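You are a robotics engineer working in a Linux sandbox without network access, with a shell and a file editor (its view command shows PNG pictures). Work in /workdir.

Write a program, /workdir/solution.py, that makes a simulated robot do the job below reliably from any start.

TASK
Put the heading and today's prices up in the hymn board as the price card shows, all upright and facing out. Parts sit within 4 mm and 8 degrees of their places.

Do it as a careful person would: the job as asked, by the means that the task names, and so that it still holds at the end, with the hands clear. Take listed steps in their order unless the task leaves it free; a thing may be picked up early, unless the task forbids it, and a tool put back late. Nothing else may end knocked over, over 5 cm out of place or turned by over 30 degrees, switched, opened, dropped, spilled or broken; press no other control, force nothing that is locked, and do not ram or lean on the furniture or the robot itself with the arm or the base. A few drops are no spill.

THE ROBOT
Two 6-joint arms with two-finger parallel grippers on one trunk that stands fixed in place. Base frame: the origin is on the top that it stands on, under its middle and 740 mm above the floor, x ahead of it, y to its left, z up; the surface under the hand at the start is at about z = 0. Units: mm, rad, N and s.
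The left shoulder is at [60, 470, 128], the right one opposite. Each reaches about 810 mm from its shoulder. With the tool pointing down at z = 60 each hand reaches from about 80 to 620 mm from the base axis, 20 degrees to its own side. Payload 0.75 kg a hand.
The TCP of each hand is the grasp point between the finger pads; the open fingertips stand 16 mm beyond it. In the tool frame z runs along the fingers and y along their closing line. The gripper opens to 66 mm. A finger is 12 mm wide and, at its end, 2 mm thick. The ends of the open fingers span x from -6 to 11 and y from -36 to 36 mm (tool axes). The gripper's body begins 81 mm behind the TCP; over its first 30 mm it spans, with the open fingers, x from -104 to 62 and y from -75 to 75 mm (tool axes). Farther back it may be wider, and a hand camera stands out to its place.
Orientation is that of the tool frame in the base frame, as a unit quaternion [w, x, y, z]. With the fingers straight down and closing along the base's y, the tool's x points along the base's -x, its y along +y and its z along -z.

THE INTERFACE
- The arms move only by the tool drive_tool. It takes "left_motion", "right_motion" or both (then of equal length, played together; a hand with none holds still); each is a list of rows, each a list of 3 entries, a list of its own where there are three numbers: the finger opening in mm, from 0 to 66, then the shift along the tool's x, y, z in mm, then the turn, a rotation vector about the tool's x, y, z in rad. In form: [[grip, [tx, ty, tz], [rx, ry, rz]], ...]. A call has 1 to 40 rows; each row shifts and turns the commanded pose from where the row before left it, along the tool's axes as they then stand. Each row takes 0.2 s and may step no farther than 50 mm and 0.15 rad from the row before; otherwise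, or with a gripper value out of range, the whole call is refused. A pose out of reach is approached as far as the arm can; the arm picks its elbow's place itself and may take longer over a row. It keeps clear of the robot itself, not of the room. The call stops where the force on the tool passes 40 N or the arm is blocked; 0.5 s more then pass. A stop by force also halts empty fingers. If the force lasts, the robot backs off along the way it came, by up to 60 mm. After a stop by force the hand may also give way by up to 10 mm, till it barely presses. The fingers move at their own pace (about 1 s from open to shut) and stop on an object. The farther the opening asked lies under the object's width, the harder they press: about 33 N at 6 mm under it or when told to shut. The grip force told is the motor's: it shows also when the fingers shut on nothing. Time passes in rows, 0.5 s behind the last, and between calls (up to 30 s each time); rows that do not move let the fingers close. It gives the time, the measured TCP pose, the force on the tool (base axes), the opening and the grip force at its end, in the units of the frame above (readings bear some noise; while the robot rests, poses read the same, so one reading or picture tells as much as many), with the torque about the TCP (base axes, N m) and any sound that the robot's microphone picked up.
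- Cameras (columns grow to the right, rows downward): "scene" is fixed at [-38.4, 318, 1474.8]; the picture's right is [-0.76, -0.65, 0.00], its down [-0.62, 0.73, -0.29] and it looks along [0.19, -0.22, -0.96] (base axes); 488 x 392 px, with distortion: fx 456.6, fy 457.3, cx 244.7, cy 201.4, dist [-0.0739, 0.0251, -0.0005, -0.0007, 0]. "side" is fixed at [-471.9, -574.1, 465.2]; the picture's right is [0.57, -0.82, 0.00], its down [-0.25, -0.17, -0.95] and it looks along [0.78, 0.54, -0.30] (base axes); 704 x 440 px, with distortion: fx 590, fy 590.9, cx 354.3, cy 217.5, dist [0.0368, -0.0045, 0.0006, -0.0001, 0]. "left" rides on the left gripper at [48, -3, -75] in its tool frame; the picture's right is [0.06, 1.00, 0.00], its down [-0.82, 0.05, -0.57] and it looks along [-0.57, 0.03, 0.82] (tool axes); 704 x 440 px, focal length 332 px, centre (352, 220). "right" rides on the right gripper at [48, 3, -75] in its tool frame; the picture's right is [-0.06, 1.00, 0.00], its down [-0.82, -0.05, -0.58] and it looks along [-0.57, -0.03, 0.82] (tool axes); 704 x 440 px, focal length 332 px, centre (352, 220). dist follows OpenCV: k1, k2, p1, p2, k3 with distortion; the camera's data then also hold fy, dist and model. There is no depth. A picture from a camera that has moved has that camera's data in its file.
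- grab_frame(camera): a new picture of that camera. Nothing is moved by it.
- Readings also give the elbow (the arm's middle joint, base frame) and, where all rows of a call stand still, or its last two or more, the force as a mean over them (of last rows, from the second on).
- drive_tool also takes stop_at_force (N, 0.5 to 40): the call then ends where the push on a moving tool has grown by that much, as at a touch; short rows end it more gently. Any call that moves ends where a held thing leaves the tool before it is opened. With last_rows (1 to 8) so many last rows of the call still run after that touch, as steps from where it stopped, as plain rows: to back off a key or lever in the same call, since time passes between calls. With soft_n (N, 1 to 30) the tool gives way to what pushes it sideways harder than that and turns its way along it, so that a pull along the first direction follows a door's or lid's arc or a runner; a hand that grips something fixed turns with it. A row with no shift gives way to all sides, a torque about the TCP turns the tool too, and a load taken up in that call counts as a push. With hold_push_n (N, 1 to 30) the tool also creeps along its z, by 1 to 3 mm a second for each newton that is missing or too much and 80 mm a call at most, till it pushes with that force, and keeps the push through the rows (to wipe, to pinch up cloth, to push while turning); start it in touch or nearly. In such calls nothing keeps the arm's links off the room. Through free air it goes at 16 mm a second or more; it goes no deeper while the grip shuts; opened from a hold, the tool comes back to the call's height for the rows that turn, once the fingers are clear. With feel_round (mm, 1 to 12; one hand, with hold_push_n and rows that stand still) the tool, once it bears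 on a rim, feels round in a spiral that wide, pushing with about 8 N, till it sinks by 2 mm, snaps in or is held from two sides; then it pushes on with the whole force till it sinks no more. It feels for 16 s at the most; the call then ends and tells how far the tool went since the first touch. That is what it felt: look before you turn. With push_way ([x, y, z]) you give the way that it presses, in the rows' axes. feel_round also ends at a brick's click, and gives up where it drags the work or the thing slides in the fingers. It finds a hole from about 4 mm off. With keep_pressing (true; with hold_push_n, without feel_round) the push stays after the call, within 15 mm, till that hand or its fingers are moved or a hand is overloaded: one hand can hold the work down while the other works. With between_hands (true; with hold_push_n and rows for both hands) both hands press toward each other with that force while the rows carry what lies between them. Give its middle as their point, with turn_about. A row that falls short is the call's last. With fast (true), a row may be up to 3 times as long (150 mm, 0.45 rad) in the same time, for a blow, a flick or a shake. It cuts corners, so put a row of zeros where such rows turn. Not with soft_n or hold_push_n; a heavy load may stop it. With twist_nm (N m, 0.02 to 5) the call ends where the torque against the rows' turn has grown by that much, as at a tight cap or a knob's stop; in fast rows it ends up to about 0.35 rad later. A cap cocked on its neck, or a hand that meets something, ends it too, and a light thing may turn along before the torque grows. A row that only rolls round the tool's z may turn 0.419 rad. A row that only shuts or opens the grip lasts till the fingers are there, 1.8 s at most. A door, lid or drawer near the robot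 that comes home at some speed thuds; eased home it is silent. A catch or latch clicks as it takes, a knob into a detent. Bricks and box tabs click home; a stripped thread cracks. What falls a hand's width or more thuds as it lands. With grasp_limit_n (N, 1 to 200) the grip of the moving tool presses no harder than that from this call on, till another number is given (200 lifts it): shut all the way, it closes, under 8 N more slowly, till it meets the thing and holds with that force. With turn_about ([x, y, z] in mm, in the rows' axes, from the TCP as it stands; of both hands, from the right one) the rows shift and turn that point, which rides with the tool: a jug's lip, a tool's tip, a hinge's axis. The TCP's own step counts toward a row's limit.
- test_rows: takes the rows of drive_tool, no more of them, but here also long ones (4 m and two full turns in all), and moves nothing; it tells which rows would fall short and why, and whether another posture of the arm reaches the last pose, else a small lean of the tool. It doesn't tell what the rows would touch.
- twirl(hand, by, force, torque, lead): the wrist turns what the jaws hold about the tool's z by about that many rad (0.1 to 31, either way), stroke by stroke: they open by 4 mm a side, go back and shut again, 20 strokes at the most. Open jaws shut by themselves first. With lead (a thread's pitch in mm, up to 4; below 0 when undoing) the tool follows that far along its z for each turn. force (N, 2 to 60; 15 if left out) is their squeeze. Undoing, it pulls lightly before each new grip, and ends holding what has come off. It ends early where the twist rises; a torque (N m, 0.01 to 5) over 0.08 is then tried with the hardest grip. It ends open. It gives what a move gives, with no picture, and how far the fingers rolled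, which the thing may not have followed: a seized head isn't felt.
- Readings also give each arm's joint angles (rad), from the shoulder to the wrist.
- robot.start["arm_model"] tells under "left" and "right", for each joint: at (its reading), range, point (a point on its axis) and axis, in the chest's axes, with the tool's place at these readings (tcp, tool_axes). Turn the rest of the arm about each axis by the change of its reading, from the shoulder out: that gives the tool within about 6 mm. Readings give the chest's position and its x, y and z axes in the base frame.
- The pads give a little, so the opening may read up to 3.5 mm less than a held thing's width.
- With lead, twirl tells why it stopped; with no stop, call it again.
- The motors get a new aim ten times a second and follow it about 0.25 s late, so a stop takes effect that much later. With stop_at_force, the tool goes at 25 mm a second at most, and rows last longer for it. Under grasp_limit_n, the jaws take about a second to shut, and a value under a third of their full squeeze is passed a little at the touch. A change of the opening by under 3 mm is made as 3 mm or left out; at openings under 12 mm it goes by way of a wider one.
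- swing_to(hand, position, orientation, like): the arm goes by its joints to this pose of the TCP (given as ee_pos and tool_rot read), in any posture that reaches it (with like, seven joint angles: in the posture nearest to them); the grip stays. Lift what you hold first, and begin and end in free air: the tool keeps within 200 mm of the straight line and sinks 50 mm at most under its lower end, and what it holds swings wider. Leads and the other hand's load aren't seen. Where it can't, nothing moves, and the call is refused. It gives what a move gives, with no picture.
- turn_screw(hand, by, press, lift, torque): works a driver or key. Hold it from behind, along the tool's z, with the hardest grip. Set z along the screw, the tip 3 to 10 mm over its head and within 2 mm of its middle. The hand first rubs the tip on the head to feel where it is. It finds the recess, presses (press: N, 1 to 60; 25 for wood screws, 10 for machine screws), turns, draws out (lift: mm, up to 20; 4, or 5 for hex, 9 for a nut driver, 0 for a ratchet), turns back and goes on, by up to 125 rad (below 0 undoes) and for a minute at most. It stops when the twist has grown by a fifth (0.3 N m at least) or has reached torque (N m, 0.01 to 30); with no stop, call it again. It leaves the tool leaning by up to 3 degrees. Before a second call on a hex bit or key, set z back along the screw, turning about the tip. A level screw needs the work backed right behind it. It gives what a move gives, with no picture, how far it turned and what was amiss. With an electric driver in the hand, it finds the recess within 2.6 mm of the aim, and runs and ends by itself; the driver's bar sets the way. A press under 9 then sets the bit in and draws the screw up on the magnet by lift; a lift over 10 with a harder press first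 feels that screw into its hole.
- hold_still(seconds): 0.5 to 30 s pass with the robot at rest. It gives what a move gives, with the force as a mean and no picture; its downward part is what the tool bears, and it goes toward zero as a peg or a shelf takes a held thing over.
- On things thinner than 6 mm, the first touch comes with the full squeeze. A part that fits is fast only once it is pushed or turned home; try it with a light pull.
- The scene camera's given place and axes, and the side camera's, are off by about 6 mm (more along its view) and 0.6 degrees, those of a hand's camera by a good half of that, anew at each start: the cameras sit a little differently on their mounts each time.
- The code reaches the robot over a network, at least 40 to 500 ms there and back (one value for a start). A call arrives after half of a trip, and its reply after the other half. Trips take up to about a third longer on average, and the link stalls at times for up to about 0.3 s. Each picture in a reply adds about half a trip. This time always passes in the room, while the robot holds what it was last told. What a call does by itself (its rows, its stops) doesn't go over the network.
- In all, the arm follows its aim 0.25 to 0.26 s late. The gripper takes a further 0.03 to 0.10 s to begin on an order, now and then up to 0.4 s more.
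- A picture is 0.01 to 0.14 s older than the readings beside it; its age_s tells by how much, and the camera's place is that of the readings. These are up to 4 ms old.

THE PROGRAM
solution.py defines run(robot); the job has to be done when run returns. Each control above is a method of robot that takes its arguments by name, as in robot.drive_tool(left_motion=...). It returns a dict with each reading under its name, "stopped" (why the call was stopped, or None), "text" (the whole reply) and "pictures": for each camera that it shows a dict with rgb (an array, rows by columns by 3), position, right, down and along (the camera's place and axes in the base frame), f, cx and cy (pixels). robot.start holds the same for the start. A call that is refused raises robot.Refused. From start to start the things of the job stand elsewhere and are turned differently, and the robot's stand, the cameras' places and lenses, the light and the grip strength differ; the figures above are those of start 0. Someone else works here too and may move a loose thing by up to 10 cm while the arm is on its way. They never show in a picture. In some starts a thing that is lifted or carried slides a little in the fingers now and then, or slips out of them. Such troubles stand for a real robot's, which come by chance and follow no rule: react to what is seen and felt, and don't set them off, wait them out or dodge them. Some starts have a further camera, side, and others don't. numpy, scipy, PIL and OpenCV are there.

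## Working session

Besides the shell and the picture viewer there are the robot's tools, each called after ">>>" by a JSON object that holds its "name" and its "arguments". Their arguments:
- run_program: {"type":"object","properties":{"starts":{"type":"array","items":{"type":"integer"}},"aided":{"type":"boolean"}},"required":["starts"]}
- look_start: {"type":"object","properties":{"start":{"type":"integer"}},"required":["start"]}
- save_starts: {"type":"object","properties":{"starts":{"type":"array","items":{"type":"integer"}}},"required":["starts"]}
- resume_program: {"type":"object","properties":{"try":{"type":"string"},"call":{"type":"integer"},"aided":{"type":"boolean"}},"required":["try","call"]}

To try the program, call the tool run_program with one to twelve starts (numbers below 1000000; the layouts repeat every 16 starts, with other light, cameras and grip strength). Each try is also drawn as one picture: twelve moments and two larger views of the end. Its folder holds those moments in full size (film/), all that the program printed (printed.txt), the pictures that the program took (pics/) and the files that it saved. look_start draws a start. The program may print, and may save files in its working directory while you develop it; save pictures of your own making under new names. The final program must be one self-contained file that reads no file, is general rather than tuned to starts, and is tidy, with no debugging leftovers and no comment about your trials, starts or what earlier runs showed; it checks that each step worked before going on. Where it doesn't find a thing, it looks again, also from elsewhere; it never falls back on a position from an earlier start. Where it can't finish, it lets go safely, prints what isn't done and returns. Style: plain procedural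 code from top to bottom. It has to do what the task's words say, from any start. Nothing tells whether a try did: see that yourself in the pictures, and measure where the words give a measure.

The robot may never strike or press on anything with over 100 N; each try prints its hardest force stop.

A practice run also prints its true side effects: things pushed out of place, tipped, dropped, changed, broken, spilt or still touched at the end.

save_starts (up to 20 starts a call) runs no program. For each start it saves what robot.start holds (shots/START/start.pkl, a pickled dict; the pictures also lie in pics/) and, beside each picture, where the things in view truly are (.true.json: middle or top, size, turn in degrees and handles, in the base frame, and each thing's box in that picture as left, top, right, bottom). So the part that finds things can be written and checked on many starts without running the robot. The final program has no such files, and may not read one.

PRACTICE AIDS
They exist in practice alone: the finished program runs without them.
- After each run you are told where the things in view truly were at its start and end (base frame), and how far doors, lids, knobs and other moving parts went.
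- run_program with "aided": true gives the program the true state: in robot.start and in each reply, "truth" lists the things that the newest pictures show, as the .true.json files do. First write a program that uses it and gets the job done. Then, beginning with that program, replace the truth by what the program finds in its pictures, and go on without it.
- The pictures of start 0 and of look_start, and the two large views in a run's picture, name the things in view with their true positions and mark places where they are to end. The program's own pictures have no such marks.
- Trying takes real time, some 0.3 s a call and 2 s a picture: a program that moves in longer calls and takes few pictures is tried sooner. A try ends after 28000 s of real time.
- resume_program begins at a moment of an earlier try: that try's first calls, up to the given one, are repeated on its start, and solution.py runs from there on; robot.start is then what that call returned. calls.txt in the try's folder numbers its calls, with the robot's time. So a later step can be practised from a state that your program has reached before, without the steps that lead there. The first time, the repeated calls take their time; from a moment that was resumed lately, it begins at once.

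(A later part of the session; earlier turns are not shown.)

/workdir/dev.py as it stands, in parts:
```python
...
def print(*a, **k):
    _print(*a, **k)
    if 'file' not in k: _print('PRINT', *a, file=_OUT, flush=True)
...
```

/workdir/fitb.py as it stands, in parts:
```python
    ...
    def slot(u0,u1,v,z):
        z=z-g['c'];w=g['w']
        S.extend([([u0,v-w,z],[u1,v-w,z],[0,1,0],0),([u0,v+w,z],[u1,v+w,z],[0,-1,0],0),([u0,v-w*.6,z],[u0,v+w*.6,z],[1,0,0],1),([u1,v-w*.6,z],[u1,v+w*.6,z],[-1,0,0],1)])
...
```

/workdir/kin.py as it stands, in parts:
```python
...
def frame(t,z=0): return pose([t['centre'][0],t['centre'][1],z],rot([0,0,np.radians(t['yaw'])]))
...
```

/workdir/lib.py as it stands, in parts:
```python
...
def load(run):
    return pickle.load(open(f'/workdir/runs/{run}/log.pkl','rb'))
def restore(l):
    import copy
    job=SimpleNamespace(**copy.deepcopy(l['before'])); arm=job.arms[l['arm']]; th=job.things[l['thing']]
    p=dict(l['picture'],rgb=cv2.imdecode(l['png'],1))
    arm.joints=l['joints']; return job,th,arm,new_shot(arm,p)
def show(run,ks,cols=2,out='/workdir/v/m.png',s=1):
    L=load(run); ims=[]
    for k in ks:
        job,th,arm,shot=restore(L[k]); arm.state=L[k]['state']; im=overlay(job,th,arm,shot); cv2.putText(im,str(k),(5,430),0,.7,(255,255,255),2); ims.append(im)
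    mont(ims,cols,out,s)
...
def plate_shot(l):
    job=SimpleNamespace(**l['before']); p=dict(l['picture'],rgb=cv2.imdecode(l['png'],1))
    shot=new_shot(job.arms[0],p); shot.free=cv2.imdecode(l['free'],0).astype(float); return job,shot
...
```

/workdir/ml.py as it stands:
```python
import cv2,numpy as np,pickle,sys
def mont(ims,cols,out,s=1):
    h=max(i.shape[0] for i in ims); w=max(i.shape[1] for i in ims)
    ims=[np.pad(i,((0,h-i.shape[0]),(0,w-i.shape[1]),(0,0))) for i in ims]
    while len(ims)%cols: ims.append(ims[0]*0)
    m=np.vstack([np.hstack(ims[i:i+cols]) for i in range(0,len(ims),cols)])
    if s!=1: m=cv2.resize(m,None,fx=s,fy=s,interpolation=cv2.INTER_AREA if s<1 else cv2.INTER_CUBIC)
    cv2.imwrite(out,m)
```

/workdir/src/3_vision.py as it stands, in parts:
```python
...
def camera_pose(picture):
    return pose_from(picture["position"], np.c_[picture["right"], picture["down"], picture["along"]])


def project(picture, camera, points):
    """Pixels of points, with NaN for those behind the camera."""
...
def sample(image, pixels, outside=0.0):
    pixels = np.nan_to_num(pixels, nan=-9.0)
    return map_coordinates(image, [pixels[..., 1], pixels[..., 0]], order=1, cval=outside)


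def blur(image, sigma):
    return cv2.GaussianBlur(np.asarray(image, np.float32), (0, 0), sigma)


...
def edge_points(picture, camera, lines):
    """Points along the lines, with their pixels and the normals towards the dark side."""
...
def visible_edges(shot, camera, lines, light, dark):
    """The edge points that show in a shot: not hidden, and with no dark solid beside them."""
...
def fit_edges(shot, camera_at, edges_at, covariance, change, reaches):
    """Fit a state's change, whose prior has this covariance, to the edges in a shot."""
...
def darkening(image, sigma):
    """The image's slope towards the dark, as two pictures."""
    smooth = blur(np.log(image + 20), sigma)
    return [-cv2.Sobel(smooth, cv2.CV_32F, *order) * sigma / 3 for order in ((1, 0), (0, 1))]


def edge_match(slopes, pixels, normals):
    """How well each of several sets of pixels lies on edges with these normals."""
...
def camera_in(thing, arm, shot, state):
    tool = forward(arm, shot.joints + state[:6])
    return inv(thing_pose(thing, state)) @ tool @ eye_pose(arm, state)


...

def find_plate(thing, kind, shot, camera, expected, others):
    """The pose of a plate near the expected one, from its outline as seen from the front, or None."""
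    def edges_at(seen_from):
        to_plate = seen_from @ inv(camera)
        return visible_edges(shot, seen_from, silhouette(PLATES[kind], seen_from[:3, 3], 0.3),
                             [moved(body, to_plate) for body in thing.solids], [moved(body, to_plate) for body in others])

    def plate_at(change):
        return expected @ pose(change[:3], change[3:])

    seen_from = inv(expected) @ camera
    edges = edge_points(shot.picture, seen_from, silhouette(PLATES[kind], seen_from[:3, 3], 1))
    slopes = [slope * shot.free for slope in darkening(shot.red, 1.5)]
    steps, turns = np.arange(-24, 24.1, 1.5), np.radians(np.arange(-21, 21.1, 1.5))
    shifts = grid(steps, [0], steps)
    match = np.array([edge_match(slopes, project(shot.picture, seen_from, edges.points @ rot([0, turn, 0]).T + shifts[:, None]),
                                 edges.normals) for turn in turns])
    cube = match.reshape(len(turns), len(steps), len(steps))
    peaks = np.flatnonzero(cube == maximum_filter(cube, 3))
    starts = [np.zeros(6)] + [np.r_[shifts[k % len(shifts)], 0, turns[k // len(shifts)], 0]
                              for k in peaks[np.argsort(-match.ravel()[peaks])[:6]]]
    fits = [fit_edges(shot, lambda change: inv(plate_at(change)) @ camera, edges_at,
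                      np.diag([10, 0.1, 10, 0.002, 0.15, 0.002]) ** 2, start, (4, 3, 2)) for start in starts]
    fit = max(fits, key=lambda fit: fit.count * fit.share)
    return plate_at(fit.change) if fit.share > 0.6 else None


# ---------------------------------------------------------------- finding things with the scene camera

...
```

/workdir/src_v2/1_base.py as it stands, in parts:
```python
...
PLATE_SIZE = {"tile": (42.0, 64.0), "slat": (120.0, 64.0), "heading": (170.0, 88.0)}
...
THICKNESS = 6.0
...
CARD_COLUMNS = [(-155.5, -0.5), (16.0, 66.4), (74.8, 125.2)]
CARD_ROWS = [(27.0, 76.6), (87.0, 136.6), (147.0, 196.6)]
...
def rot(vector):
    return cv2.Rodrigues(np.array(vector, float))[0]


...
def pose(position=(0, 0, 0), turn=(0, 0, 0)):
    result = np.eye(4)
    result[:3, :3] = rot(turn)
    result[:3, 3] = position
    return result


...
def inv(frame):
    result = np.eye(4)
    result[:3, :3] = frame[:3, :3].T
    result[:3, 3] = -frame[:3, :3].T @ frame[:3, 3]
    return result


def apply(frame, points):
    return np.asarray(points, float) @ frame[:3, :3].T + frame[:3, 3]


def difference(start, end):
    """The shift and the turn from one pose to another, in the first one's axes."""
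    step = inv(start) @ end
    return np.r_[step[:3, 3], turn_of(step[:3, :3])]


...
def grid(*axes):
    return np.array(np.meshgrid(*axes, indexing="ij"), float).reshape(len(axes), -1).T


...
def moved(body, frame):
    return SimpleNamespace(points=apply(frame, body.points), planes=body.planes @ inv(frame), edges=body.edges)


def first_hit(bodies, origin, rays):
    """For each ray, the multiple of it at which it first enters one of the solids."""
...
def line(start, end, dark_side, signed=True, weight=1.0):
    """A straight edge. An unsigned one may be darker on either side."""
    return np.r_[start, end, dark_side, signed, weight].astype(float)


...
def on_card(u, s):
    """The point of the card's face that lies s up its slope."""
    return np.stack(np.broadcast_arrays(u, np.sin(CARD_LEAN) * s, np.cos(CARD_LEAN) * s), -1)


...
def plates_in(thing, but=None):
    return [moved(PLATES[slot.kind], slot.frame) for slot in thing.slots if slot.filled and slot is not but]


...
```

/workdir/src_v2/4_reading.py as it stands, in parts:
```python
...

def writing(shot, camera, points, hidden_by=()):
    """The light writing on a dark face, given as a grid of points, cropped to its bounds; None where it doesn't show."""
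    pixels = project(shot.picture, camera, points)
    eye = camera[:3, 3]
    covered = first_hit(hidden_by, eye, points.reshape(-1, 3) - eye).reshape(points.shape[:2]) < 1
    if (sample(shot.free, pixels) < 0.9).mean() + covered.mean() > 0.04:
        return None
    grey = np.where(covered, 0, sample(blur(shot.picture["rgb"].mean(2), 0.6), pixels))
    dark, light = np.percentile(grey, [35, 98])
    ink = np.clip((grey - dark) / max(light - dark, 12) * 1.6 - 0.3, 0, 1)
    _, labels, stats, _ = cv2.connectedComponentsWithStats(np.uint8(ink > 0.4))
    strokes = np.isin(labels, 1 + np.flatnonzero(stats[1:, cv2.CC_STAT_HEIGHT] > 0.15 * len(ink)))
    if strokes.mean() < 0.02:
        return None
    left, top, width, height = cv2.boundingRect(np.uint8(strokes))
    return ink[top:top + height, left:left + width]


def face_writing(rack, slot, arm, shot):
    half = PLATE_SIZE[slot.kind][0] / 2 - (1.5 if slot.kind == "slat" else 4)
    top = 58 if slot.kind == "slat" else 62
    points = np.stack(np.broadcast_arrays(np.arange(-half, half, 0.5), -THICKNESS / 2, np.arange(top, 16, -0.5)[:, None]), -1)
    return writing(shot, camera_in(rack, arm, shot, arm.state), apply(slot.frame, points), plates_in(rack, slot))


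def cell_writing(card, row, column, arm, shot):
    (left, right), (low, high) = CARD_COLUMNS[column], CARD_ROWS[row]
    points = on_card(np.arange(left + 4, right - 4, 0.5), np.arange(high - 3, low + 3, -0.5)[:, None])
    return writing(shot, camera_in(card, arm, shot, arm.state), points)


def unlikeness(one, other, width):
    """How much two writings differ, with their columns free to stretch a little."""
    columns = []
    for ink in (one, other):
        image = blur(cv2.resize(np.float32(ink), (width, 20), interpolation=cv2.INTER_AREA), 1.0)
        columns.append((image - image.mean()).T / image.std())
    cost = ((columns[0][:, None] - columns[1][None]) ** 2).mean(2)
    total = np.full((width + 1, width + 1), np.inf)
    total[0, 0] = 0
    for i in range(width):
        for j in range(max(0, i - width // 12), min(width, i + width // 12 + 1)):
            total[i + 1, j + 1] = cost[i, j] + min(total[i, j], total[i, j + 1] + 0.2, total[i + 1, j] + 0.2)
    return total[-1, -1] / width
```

View /workdir/v/m.png

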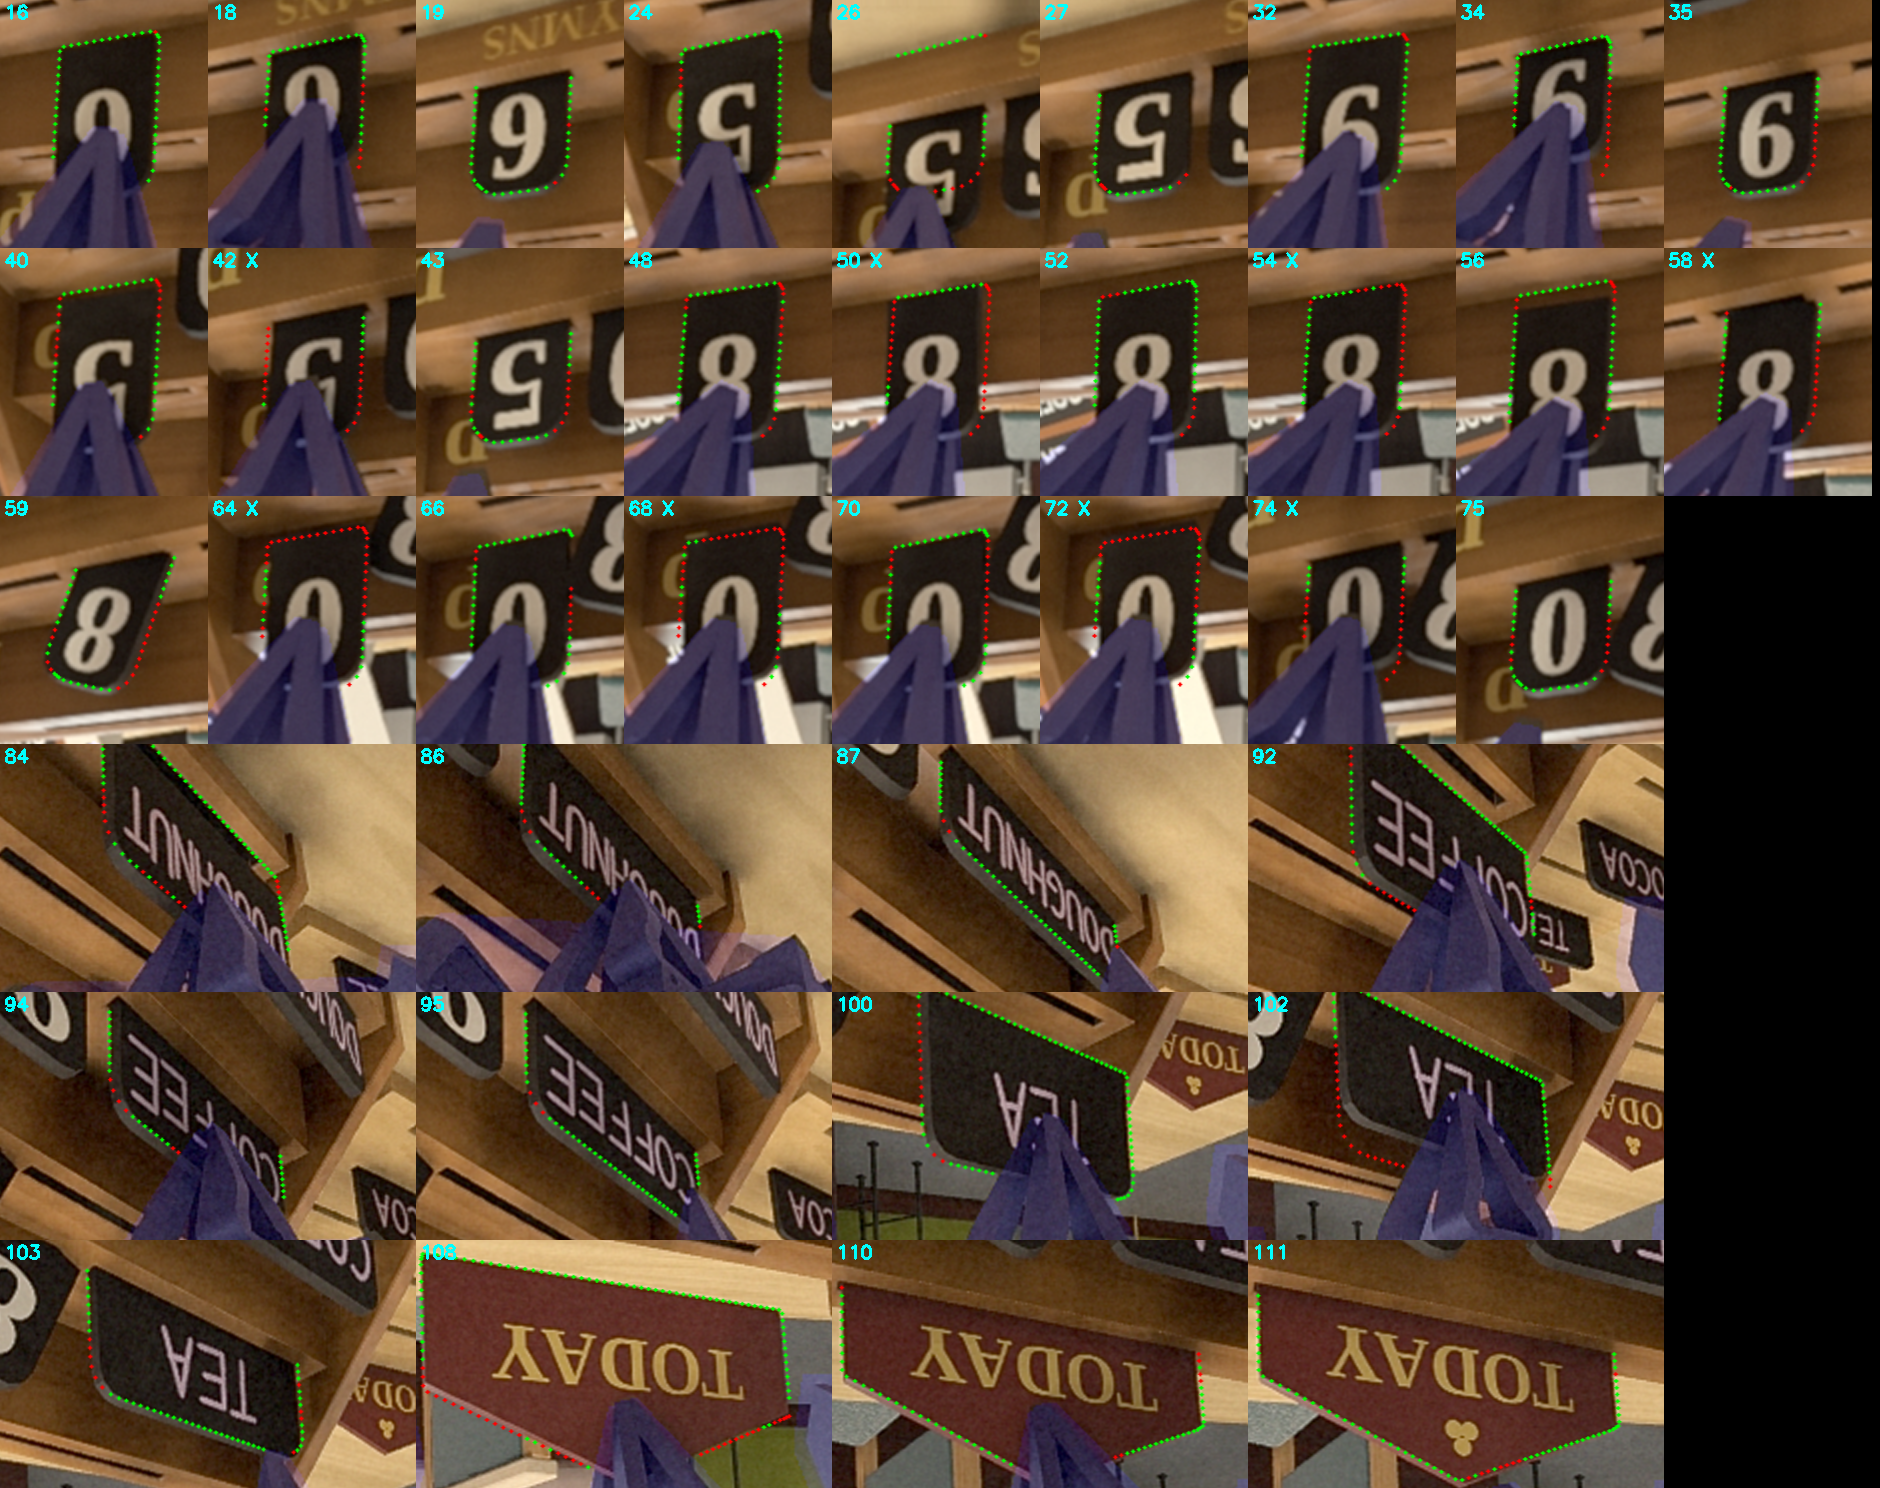

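```bash
cd /workdir && cat > t_c.py <<'E'
from lib import *
import sys
def wood(rgb):
    g=blur(rgb,0.7); return np.log((g[...,1]+6)/(g[...,2]+6))
ims=[]
for run,ks in (('012_start5',[0,3,4,9,12,14,19,24,27,28,29,33,36,37]),('012_start7',[0,4,8,12,15,18,19,24,27]),('012_start4',[0,4,8,12,15,18,19,24,27])):
    L=[l for l in load(run) if l['thing']<0]
    for k in ks:
        l=L[k]; job,shot=plate_shot(l); cam=inv(l['expected'])@l['camera']
        w=wood(shot.picture['rgb']); im=np.uint8(np.clip(60+250*w,0,255)); s=2
        im=cv2.cvtColor(cv2.resize(im,None,fx=s,fy=s,interpolation=cv2.INTER_CUBIC),cv2.COLOR_GRAY2BGR)
        c=project(shot.picture,cam,[0,0,35])*s; ww={'tile':52,'slat':104,'heading':104}[l['kind']]*s
        ims.append(cv2.getRectSubPix(im,(2*ww,124*s),(float(c[0]),float(c[1]))))
W=1880;rows=[[]]
for im in ims:
    if sum(i.shape[1] for i in rows[-1])+im.shape[1]>W: rows.append([])
    rows[-1].append(im)
cv2.imwrite('v/m.png',np.vstack([np.pad(np.hstack(r),((0,0),(0,W-sum(i.shape[1] for i in r)),(0,0))) for r in rows]))
E
python t_c.py
```

```text
(no output)
```

View /workdir/v/m.png

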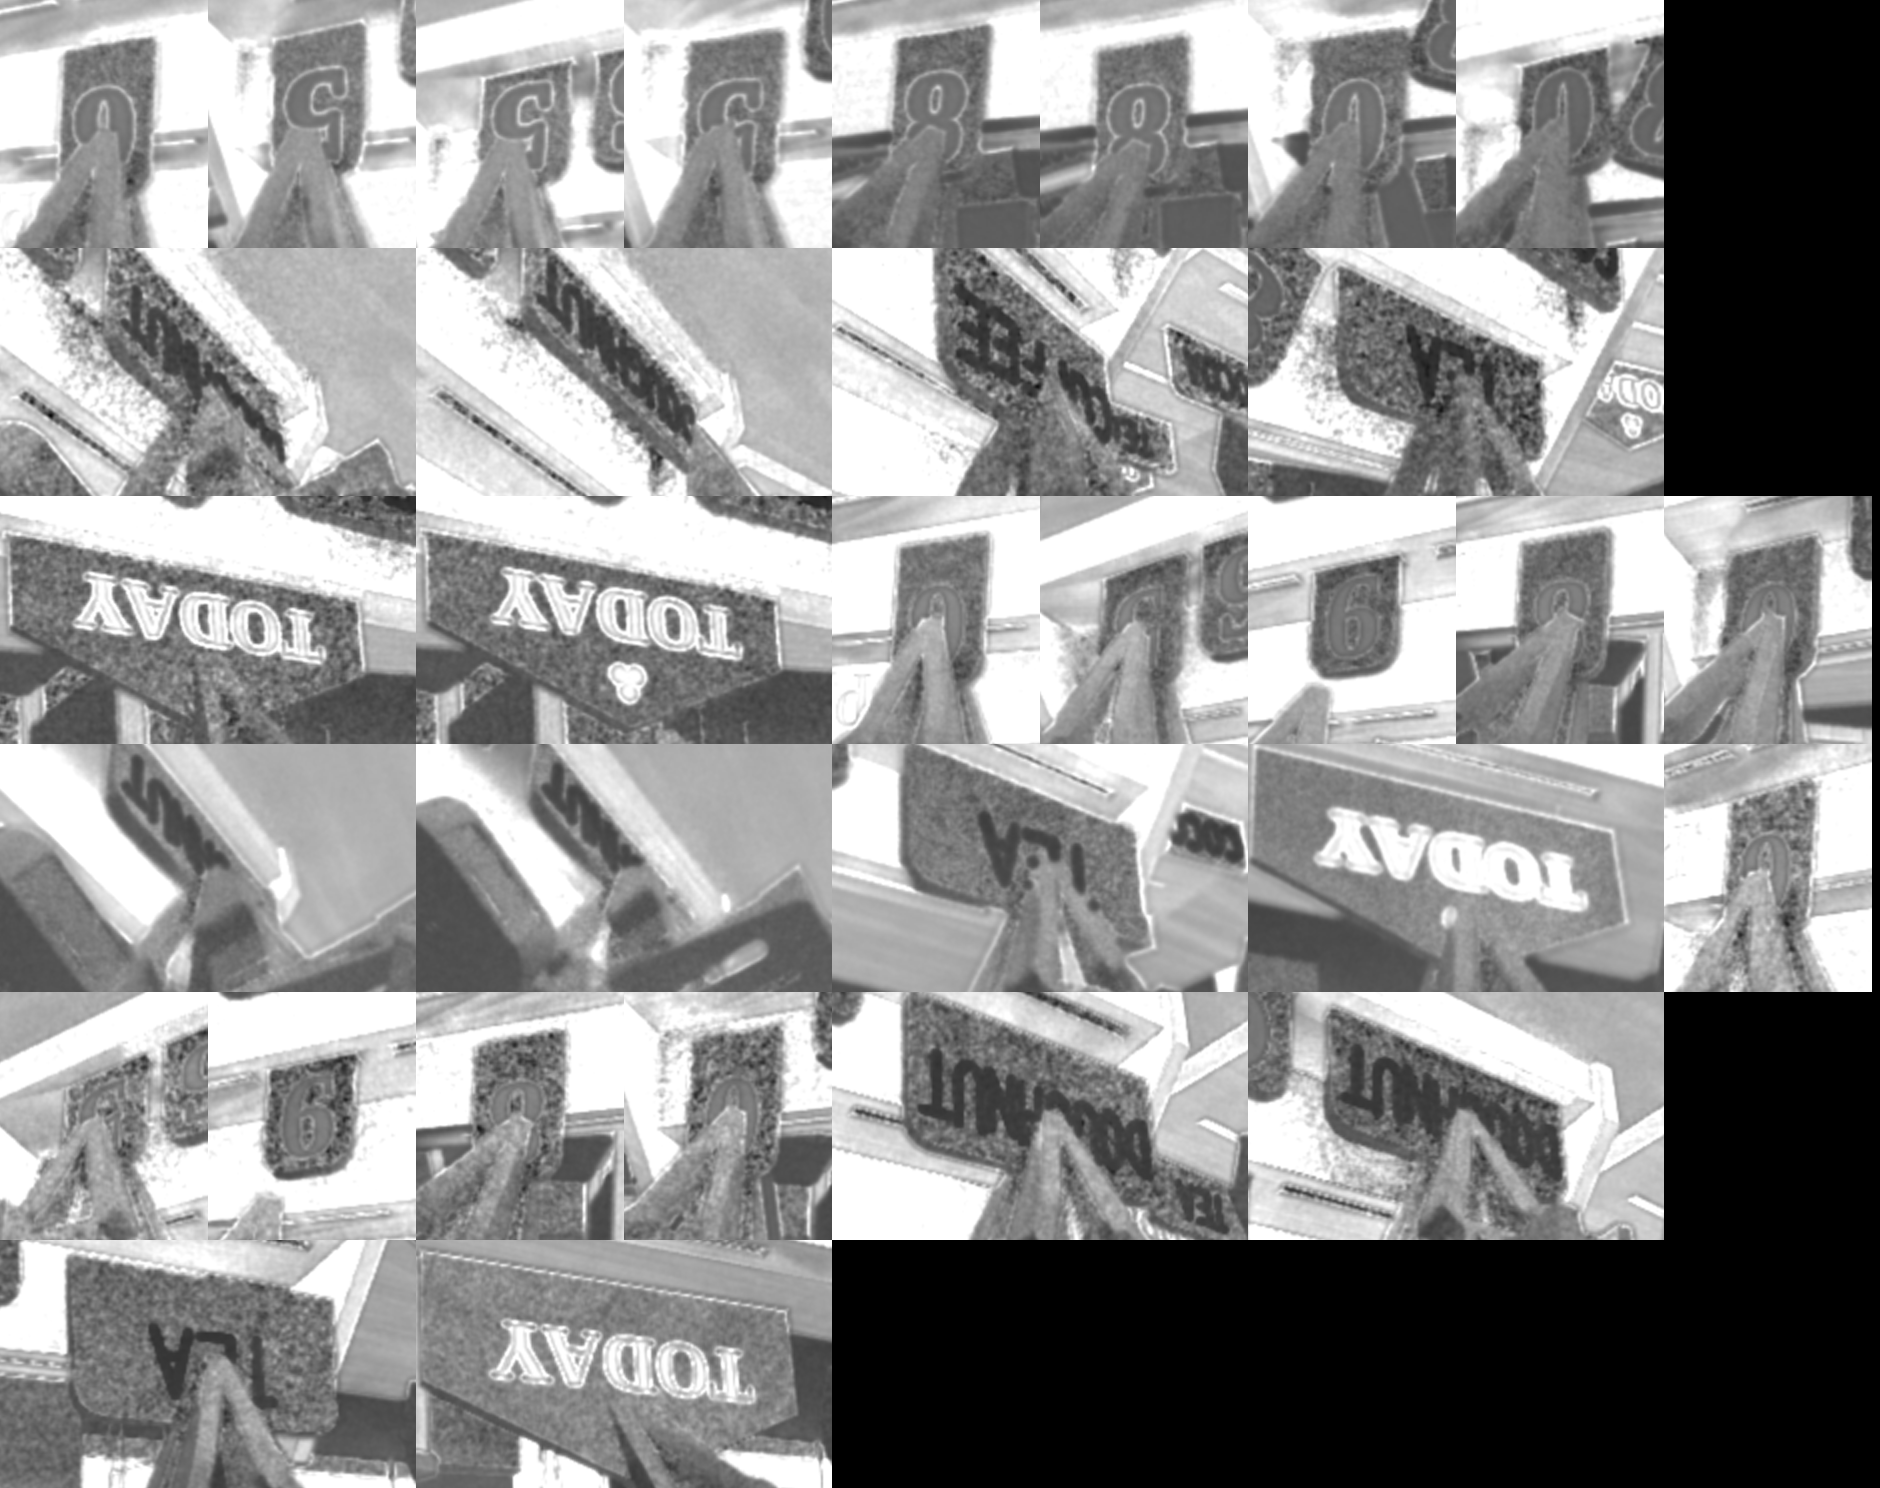

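```bash
cd /workdir && cat > e3.py <<'E'
from ed import sub
s=open('src/4_reading.py').read()
a=s.index('def writing'); b=s.index('def unlikeness')
s=s[:a]+'''def writing(shot, camera, points, hidden_by=()):
    """The light writing on a dark face, given as a grid of points: its picture and its outline. None where it doesn't show."""
    pixels = project(shot.picture, camera, points)
    eye = camera[:3, 3]
    covered = first_hit(hidden_by, eye, points.reshape(-1, 3) - eye).reshape(points.shape[:2]) < 1
    if (sample(shot.free, pixels) < 0.9).mean() + covered.mean() > 0.04:
        return None
    grey = np.where(covered, 0, sample(blur(shot.picture["rgb"].mean(2), 0.6), pixels))
    dark, light = np.percentile(grey, [35, 98])
    ink = np.clip((grey - dark) / max(light - dark, 12) * 1.6 - 0.3, 0, 1)
    _, labels, stats, _ = cv2.connectedComponentsWithStats(np.uint8(ink > 0.4))
    strokes = np.uint8(np.isin(labels, 1 + np.flatnonzero(stats[1:, cv2.CC_STAT_HEIGHT] > 0.15 * len(ink))))
    if strokes.mean() < 0.02:
        return None
    lines = []
    for contour in cv2.findContours(strokes, cv2.RETR_LIST, cv2.CHAIN_APPROX_NONE)[0]:
        corners = points[contour[::5, 0, 1], contour[::5, 0, 0]]
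        lines += [line(a, b, np.cross([0, 1, 0], b - a), weight=0.3) for a, b in zip(corners, corners[1:])]
    left, top, width, height = cv2.boundingRect(strokes)
    return SimpleNamespace(ink=ink[top:top + height, left:left + width], lines=lines)


def face_writing(rack, slot, arm, shot):
    half, top = {"tile": (17, 62), "slat": (58.5, 58), "heading": (78, 54)}[slot.kind]
    points = np.stack(np.broadcast_arrays(np.arange(-half, half, 0.5), -THICKNESS / 2, np.arange(top, 16, -0.5)[:, None]), -1)
    to_plate = inv(slot.frame)
    return writing(shot, to_plate @ camera_in(rack, arm, shot, arm.state), points,
                   [moved(body, to_plate) for body in plates_in(rack, slot)])


def cell_writing(card, row, column, arm, shot):
    (left, right), (low, high) = CARD_COLUMNS[column], CARD_ROWS[row]
    points = on_card(np.arange(left + 4, right - 4, 0.5), np.arange(high - 3, low + 3, -0.5)[:, None])
    return writing(shot, camera_in(card, arm, shot, arm.state), points)


'''+s[b:].replace('for ink in (one, other):','for ink in (one.ink, other.ink):')
open('src/4_reading.py','w').write(s)
s=open('src/3_vision.py').read()
a=s.index('def find_plate'); b=s.index('# ---------------------------------------------------------------- finding things with the scene')
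s=s[:a]+'''def find_plate(lines, shot, camera, expected, hidden_by):
    """The pose of a plate with this writing that lies near the expected pose, in the same plane, or None."""
    def edges_at(seen_from):
        return visible_edges(shot, seen_from, lines, [moved(body, seen_from @ inv(camera)) for body in hidden_by], [])

    def plate_at(change):
        return expected @ pose(middle + change[:3], change[3:]) @ pose(-middle)

    edges = edge_points(shot.picture, inv(expected) @ camera, lines[::1 + len(lines) // 150])
    middle = edges.points.mean(0)
    slopes = [slope * shot.free for slope in darkening(shot.red, 1.2)]
    steps, turns = np.arange(-24, 24.1, 1.5), np.radians(np.arange(-21, 21.1, 3))
    shifts = grid(steps, [0], steps)
    match = np.array([edge_match(slopes, project(shot.picture, inv(expected) @ camera,
                                                 (edges.points - middle) @ rot([0, turn, 0]).T + middle + shifts[:, None]),
                                 edges.normals) for turn in turns])
    cube = match.reshape(len(turns), len(steps), len(steps))
    peaks = np.flatnonzero(cube == maximum_filter(cube, 3))
    starts = [np.r_[shifts[k % len(shifts)], 0, turns[k // len(shifts)], 0] for k in peaks[np.argsort(-match.ravel()[peaks])[:4]]]
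    fits = [fit_edges(shot, lambda change: inv(plate_at(change)) @ camera, edges_at,
                      np.diag([10, 0.1, 10, 0.002, 0.1, 0.002]) ** 2, start, (3, 2, 2)) for start in [np.zeros(6)] + starts]
    fit = max(fits, key=lambda fit: fit.count * fit.share ** 2)
    return plate_at(fit.change) if fit.share > 0.7 and fit.count > 12 else None


'''+s[b:]
open('src/3_vision.py','w').write(s)
E
python e3.py; cat > t_f.py <<'E'
from lib import *
import sys,lib
def templates(L):
    W={}
    for l in L:
        if l['thing'] in (1,2) and l['ok']:
            job,th,arm,shot=restore(l); arm.state=l['state']
            if not all(s.filled for s in th.slots) or arm.opening<60: continue
            cam=camera_in(th,arm,shot,arm.state)
            for k,s in enumerate(th.slots):
                d=cam[:3,3]-s.frame[:3,3]-[0,0,38]; q=-d[1]/np.linalg.norm(d)**2
                if q>W.get((th.name,k),(0.0008,))[0]:
                    w=face_writing(th,s,arm,shot)
                    if w is not None: W[th.name,k]=(q,w)
    return W
FITS=[]
_fe=fit_edges
def fe(*a):
    r=_fe(*a); FITS.append(r); return r
lib.fit_edges=fe
def true_rel(l,P,kind):
    T=l['truth']; b=[t for t in T if t['name']=='hymn board'][0]
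    B=pose([*b['centre'][:2],0],[0,0,np.radians(b['yaw'])]); est=apply(P,[0,0,PLATE_SIZE[kind][1]/2])
    d,k=min((np.linalg.norm(apply(inv(B),t['centre'])-est),k) for k,t in enumerate(T))
    return T[k]['name'],apply(inv(B),T[k]['centre'])-est,T[k].get('tilt')
for run in sys.argv[1:]:
    L=load(run); W=templates(L); print(run)
    for key,(q,w) in W.items():
        p=np.array(w.lines)[:,:3]; print('  ',key,'%.4f'%q,len(p),p.min(0)[[0,2]],p.max(0)[[0,2]])
    seen=set(); cur=None
    for k,l in enumerate(L):
        if l['thing']>=0: continue
        job,shot=plate_shot(l)
        for th in (job.slats,job.tiles):
            for i,s in enumerate(th.slots):
                if not s.filled and (th.name,i) not in seen: seen.add((th.name,i)); cur=(th.name,i)
        if cur not in W: print(k,'no template'); continue
        FITS.clear(); t=time.time()
        P=find_plate(W[cur][1].lines,shot,l['camera'],l['expected'],job.board.solids+l['others'])
        f=max(FITS,key=lambda f:f.count*f.share**2)
        others=sorted([g.count*g.share**2/(f.count*f.share**2+1e-9) for g in FITS if np.abs(g.change-f.change)[:3].max()>2]+[0])[-1]
        n,e,tilt=true_rel(l,l['expected'] if P is None else P,l['kind'])
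        print(k,P is not None,'share %.2f n %d next %.2f'%(f.share,f.count,others),f.change[[0,2]].round(1),'%.1f'%np.degrees(f.change[4]),n,e.round(1),tilt,'%.1f'%np.degrees(np.arccos((l['expected'] if P is None else P)[2,2])))
E
python t_f.py 012_start5
```

```text
012_start5
   ('number rack', 6) 0.0025 65 [-12.   21.5] [11. 58.]
   ('number rack', 7) 0.0029 66 [-11.5  21.5] [11.5 58. ]
   ('number rack', 8) 0.0028 58 [-11.5  21.5] [11. 58.]
   ('number rack', 3) 0.0026 64 [-12.   21.5] [11.5 57.5]
   ('number rack', 4) 0.0029 61 [-12.   21.5] [11. 58.]
   ('number rack', 5) 0.0028 49 [-11.   21.5] [12.5 58. ]
   ('number rack', 0) 0.0027 66 [-12.   21.5] [11. 58.]
   ('number rack', 1) 0.0029 61 [-11.5  21. ] [11.5 57.5]
   ('number rack', 2) 0.0027 64 [-12.5  21.5] [11.5 57.5]
   ('slat rack', 3) 0.0030 124 [-27.   24.5] [28. 55.]
   ('slat rack', 2) 0.0031 291 [-56.  24.] [55.5 54.5]
   ('slat rack', 1) 0.0030 195 [-47.   24.5] [46.5 54. ]
   ('slat rack', 0) 0.0024 255 [-55.5  23.5] [55.5 55.5]
16 True share 1.00 n 29 next 0.00 [-0.8  0.5] -0.7 number six tile [-0.4  0.   1.9] 0 0.8
18 True share 1.00 n 28 next 0.00 [0.  1.7] -0.7 number six tile [-1.3 -0.1  0.8] 0 1.0
19 True share 1.00 n 64 next 0.02 [ 1.3 -1.1] -0.1 number six tile [-1.1 -1.   1.1] 0 0.1
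24 True share 1.00 n 48 next 0.07 [-2.3 -6.5] -1.9 number five tile [ 0.8 -0.6  3.5] 2 2.1
26 True share 1.00 n 50 next 0.01 [-1.6 -1.2] -0.0 number five tile [ 2.4 -0.5  3.8] 0 0.2
27 True share 1.00 n 66 next 0.05 [-3.7 -4.1] 0.4 number five tile [ 2.6 -1.1  4.1] 0 0.4
32 True share 1.00 n 33 next 0.04 [ 0.6 -6. ] 0.3 number nine tile [-1.2 -0.2  2.3] 1 0.2
34 True share 1.00 n 31 next 0.10 [ 0.7 -0.6] 0.8 number nine tile [-2.1  0.4  2.2] 0 0.8
35 True share 1.00 n 64 next 0.03 [ 2.6 -2.4] -0.3 number nine tile [-2.5  0.6  2.4] 0 0.3
40 True share 1.00 n 32 next 0.09 [-1.2 -1.6] 0.4 number five tile [ 1.1 -0.3  3.2] 1 0.8
42 True share 1.00 n 35 next 0.08 [-1.4  1.7] 0.1 number five tile [ 2.  -0.7  4.8] 0 0.2
43 True share 1.00 n 66 next 0.03 [-1.8 -5.2] -0.1 number five tile [ 1.9 -1.3  5.2] 0 0.1
48 True share 1.00 n 35 next 0.00 [-0.  -6.4] 0.7 number eight tile [-0.6 -0.4  2.3] 1 0.9
50 True share 1.00 n 34 next 0.05 [ 1.9 -1.2] -0.3 number eight tile [-2.1 -0.3  2.5] 1 0.3
52 True share 1.00 n 34 next 0.05 [ 1.9 -0.9] -0.5 number eight tile [-2.4 -0.2  2.7] 1 0.3
54 True share 1.00 n 35 next 0.06 [ 0.2 -1.2] 0.5 number eight tile [-2.5  0.4  3.1] 1 1.0
56 True share 1.00 n 35 next 0.00 [ 0.2 -1.2] 0.7 number eight tile [-2.4 -0.3  2.9] 1 1.2
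58 True share 1.00 n 35 next 0.07 [0.5 5.7] 1.0 number eight tile [-2.3  0.1  3. ] 1 1.7
59 True share 0.98 n 64 next 0.19 [10.8  1.6] 15.3 number eight tile [-3.5  0.1  3.2] 20 15.3
64 True share 1.00 n 31 next 0.07 [-1.4 -2.3] -0.6 number zero tile [0.6 0.1 4. ] 0 0.7
66 True share 1.00 n 33 next 0.01 [-1.6 -3.4] -1.4 number zero tile [ 1.4 -0.8  5.7] 2 1.0
68 True share 1.00 n 34 next 0.00 [-1.5 -3.3] -1.7 number zero tile [ 1.2 -0.4  5. ] 2 1.3
70 True share 1.00 n 36 next 0.00 [-1.5 -3.8] -1.5 number zero tile [ 1.2 -0.6  5.2] 2 1.2
72 True share 1.00 n 34 next 0.03 [-1.4 -3.5] -1.9 number zero tile [ 1.3 -0.7  5.5] 1 1.4
74 True share 1.00 n 40 next 0.02 [-1.6 -7.7] -2.8 number zero tile [ 1.3 -0.2  5.7] 3 2.1
75 True share 1.00 n 61 next 0.09 [-1.3 -5.2] -0.1 number zero tile [ 1.4 -0.6  5.2] 0 0.1
84 True share 0.99 n 149 next 0.30 [ 0.7 -2.1] -0.4 doughnut slat [-1.5  0.7  3.9] 0 0.3
86 True share 0.99 n 138 next 0.22 [1.3 9.8] 1.2 doughnut slat [-1.7  0.2  5.6] 2 1.4
87 True share 0.99 n 269 next 0.28 [ 1.2 -5.4] -0.0 doughnut slat [-1.4 -0.2  5.4] 0 0.0
92 True share 1.00 n 153 next 0.29 [0.8 0.1] -0.1 coffee slat [-1.5  0.7  1.3] 0 0.3
94 True share 1.00 n 154 next 0.33 [-1.7 -2.9] 0.0 coffee slat [0.2 0.4 3.4] 0 0.1
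95 True share 1.00 n 241 next 0.40 [-1.9 -4.7] -0.1 coffee slat [0.8 0.3 4.7] 0 0.1
100 True share 1.00 n 61 next 0.02 [ 1.1 -0.2] 0.2 tea slat [-2.   0.9  1.8] 1 1.0
102 True share 1.00 n 59 next 0.02 [1.6 0. ] 0.5 tea slat [-3.3  0.4  0.7] 0 0.5
103 True share 1.00 n 124 next 0.12 [ 3.7 -0.7] 0.2 tea slat [-3.5  0.1  0.7] 0 0.2
108 no template
110 no template
111 no template
```

```bash
cd /workdir && cat > t_g2.py <<'E'
from lib import *
import sys
for run in sys.argv[1:]:
    L=load(run); last={}
    for k,l in enumerate(L[:46]):
        if l['thing']>=0:
            last[l['arm']]=(k,l); continue
        w=0 if l['kind']=='tile' else 1
        k0,l0=last[w]; arm=l['before']['arms'][w]
        print(k,k0,'cam moved',difference(camera_pose(l0['picture']),camera_pose(l['picture']))*[1,1,1,1e3,1e3,1e3],'lock vs read',difference(arm.read,camera_pose(l0['picture'])@inv(arm.lens))*[1,1,1,1e3,1e3,1e3])
E
python t_g2.py 012_start5 012_start7; grep -B3 -A8 "track#22" runs/012_start5/dev.txt | cut -c1-180
```

```text
16 14 cam moved [ 0.6  -0.99  0.05 -0.86 -1.16  3.01] lock vs read [-0.01 -0.25 -0.8  -0.46 -0.66  1.58]
18 14 cam moved [ 0.79 -2.09  0.03 -2.05 -2.28  6.02] lock vs read [-0.01 -0.25 -0.8  -0.46 -0.66  1.58]
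19 14 cam moved [ 0.82 -2.3  -0.1  -2.19 -2.45  6.25] lock vs read [-0.01 -0.25 -0.8  -0.46 -0.66  1.58]
24 22 cam moved [-0.81  0.72  0.37 -0.13 -0.3  -2.68] lock vs read [-0.24 -0.35 -0.51 -0.71 -1.85  0.38]
26 22 cam moved [-1.84  1.24  0.78 -1.   -0.49 -4.01] lock vs read [-0.24 -0.35 -0.51 -0.71 -1.85  0.38]
27 22 cam moved [-1.92  1.05  0.86 -1.1  -0.65 -3.48] lock vs read [-0.24 -0.35 -0.51 -0.71 -1.85  0.38]
32 30 cam moved [ 0.67 -0.37  0.3   0.78  1.06  0.87] lock vs read [-0.38 -0.13 -0.68  0.61 -1.36  2.32]
34 30 cam moved [ 1.37 -0.31  0.79  1.62  2.14  0.75] lock vs read [-0.38 -0.13 -0.68  0.61 -1.36  2.32]
35 30 cam moved [ 1.51 -0.31  0.82  1.8   2.2   0.59] lock vs read [-0.38 -0.13 -0.68  0.61 -1.36  2.32]
40 38 cam moved [-0.59  0.92  0.32 -0.91 -0.02 -2.74] lock vs read [ 0.02 -0.44 -0.35  0.13 -2.55  1.07]
42 38 cam moved [-1.54  1.85  0.63 -2.17 -0.1  -4.19] lock vs read [ 0.02 -0.44 -0.35  0.13 -2.55  1.07]
43 38 cam moved [-1.7   1.85  0.75 -2.35 -0.09 -4.08] lock vs read [ 0.02 -0.44 -0.35  0.13 -2.55  1.07]
16 14 cam moved [-0.3  -0.09 -0.44  0.18 -1.13 -1.11] lock vs read [ 0.36  0.26  1.04 -1.38 -0.05  1.1 ]
18 14 cam moved [-0.67 -0.53 -1.22  0.13 -2.71 -2.17] lock vs read [ 0.36  0.26  1.04 -1.38 -0.05  1.1 ]
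19 14 cam moved [-0.8  -0.67 -1.37  0.02 -3.04 -2.33] lock vs read [ 0.36  0.26  1.04 -1.38 -0.05  1.1 ]
24 22 cam moved [ 0.38  0.08  0.38 -0.23  0.11  0.41] lock vs read [ 0.05  0.58  0.86 -0.43 -0.66 -0.49]
26 22 cam moved [ 1.18  0.68  1.25 -0.61 -0.19 -0.01] lock vs read [ 0.05  0.58  0.86 -0.43 -0.66 -0.49]
27 22 cam moved [ 1.24  0.91  1.4  -0.62 -0.26 -0.36] lock vs read [ 0.05  0.58  0.86 -0.43 -0.66 -0.49]
32 30 cam moved [-0.52  1.55 -0.24  1.93  1.04 -3.38] lock vs read [ 0.56  0.45  1.17 -0.28  1.62  0.66]
34 30 cam moved [-0.76  3.17 -0.15  4.22  2.31 -7.22] lock vs read [ 0.56  0.45  1.17 -0.28  1.62  0.66]
35 30 cam moved [-0.77  3.37 -0.18  4.53  2.44 -7.63] lock vs read [ 0.56  0.45  1.17 -0.28  1.62  0.66]
40 38 cam moved [ 0.78  0.11  0.31 -0.12  0.23  0.48] lock vs read [ 0.42  0.62  0.97  1.65 -0.05  0.92]
42 38 cam moved [ 1.51  0.57  1.02 -0.37  0.69  0.39] lock vs read [ 0.42  0.62  0.97  1.65 -0.05  0.92]
43 38 cam moved [ 1.58  0.7   1.19 -0.44  0.76  0.13] lock vs read [ 0.42  0.62  0.97  1.65 -0.05  0.92]
  track#21 right number rack 0 True share 0.94 n 154 sur 1.6 at [ 0.6 60.6 58.6] jump [-0.   0.6  1.3] [ 0.3  0.  -0.1]
    drive right 9 miss mm [ 0.1 -0.4 -0.1] mrad [-0.8 -3.2  4.9 -0.3 -6.1 -4.7] way [-1 -1 -1 -1  1 -1] F [-0.3  1.1 -3.4] op 4.8 call 84
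    drive left 4 miss mm [-0.  -0.2  2.2] mrad [-3.1 -1.8 -9.5  8.8  5.6 -8.4] way [-1  1 -1 -1 -1 -1] F [ 1.7  4.8 -2.5] op 66.0 call 86
  track#22 left hymn board 0 True share 0.90 n 857 sur 1.2 at [  -2.4 -240.8  182.6] jump [ 0.2 -0.   0.6] [-0.  -0.1  0.1]
    drive right 27 miss mm [-2.4 -0.   0.4] mrad [ 3.2 -1.6  1.4  3.6  0.8 -2.8] way [ 1  1 -1  1 -1  1] F [-0.9 -9.2 -2.3] op 4.8 call 88
  track#23 right hymn board 0 True share 1.00 n 186 sur 1.8 at [ 77.9 -84.3 108.6] jump [-0.   1.  -2.4] [-0.1 -0.2 -0.4]
    HELD number five tile true-est [-0.2 -0.5 -3. ] yaw 0 tilt 2
  plate#24 True share 0.94 n 45 [-0.8  0.  -5.5] [ 0.  -1.7  0. ] number five tile true-est [ 0.5 -0.6  2.5] tilt 2/1.9
    drive right 6 miss mm [ 1.4 -0.1  3.6] mrad [-3.8 -3.5 -6.7  3.3  8.9 -7. ] way [-1 -1  1  1 -1 -1] F [0.8 9.3 0.3] op 4.8 call 91
  track#25 right hymn board 0 True share 0.97 n 146 sur 0.9 at [ 85.4 -73.2 101.6] jump [-0.2  0.4 -0.3] [-0.1  0.   0. ]
    HELD number five tile true-est [ 1.  -0.3  2.5] yaw -0 tilt 10
    drive right 2 miss mm [1.8 0.7 1.9] mrad [-4.9  0.7 -7.7  4.7  5.6 -8.5] way [ 1  1  1 -1 -1  1] F [0.6 1.6 2.7] op 4.8 call 93
```

```bash
cd /workdir && tail -42 runs/012_start3/dev.txt | cut -c1-170 | head -24; grep -h "False" runs/012_start*/dev.txt | grep track | cut -c1-150; python - <<'E'
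from lib import *
L=load('012_start3'); ks=[k for k,l in enumerate(L) if l['thing']>=0][-3:]; show('012_start3',ks,3,s=.85)
E
```

```text
  File "solution.py", line 1280, in persist
    return step(job, arm, *arguments)
  File "solution.py", line 1258, in place
    if not any(insert(job, arm, thing, slot, back) for back in (0, 0, 1.2, -1.2)):
           ~~~^^^^^^^^^^^^^^^^^^^^^^^^^^^^^^^^^^^^^^^^^^^^^^^^^^^^^^^^^^^^^^^^^^^
  File "solution.py", line 1258, in <genexpr>
    if not any(insert(job, arm, thing, slot, back) for back in (0, 0, 1.2, -1.2)):
               ~~~~~~^^^^^^^^^^^^^^^^^^^^^^^^^^^^^
  File "solution.py", line 1223, in insert
    locate(job, arm, thing, take_shot(job, arm))
    ~~~~~~^^^^^^^^^^^^^^^^^^^^^^^^^^^^^^^^^^^^^^
  File "solution.py", line 1058, in locate
    raise Trouble(f"the {thing.name} isn't where it was")
<run_path>.Trouble: the hymn board isn't where it was

During handling of the above exception, another exception occurred:

Traceback (most recent call last):
  File "solution.py", line 1418, in run
    _run(_Robot(robot))
    ~~~~^^^^^^^^^^^^^^^
  File "solution.py", line 1305, in run
    persist(place, job, arm, job.board, slot)
    ~~~~~~~^^^^^^^^^^^^^^^^^^^^^^^^^^^^^^^^^^
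```

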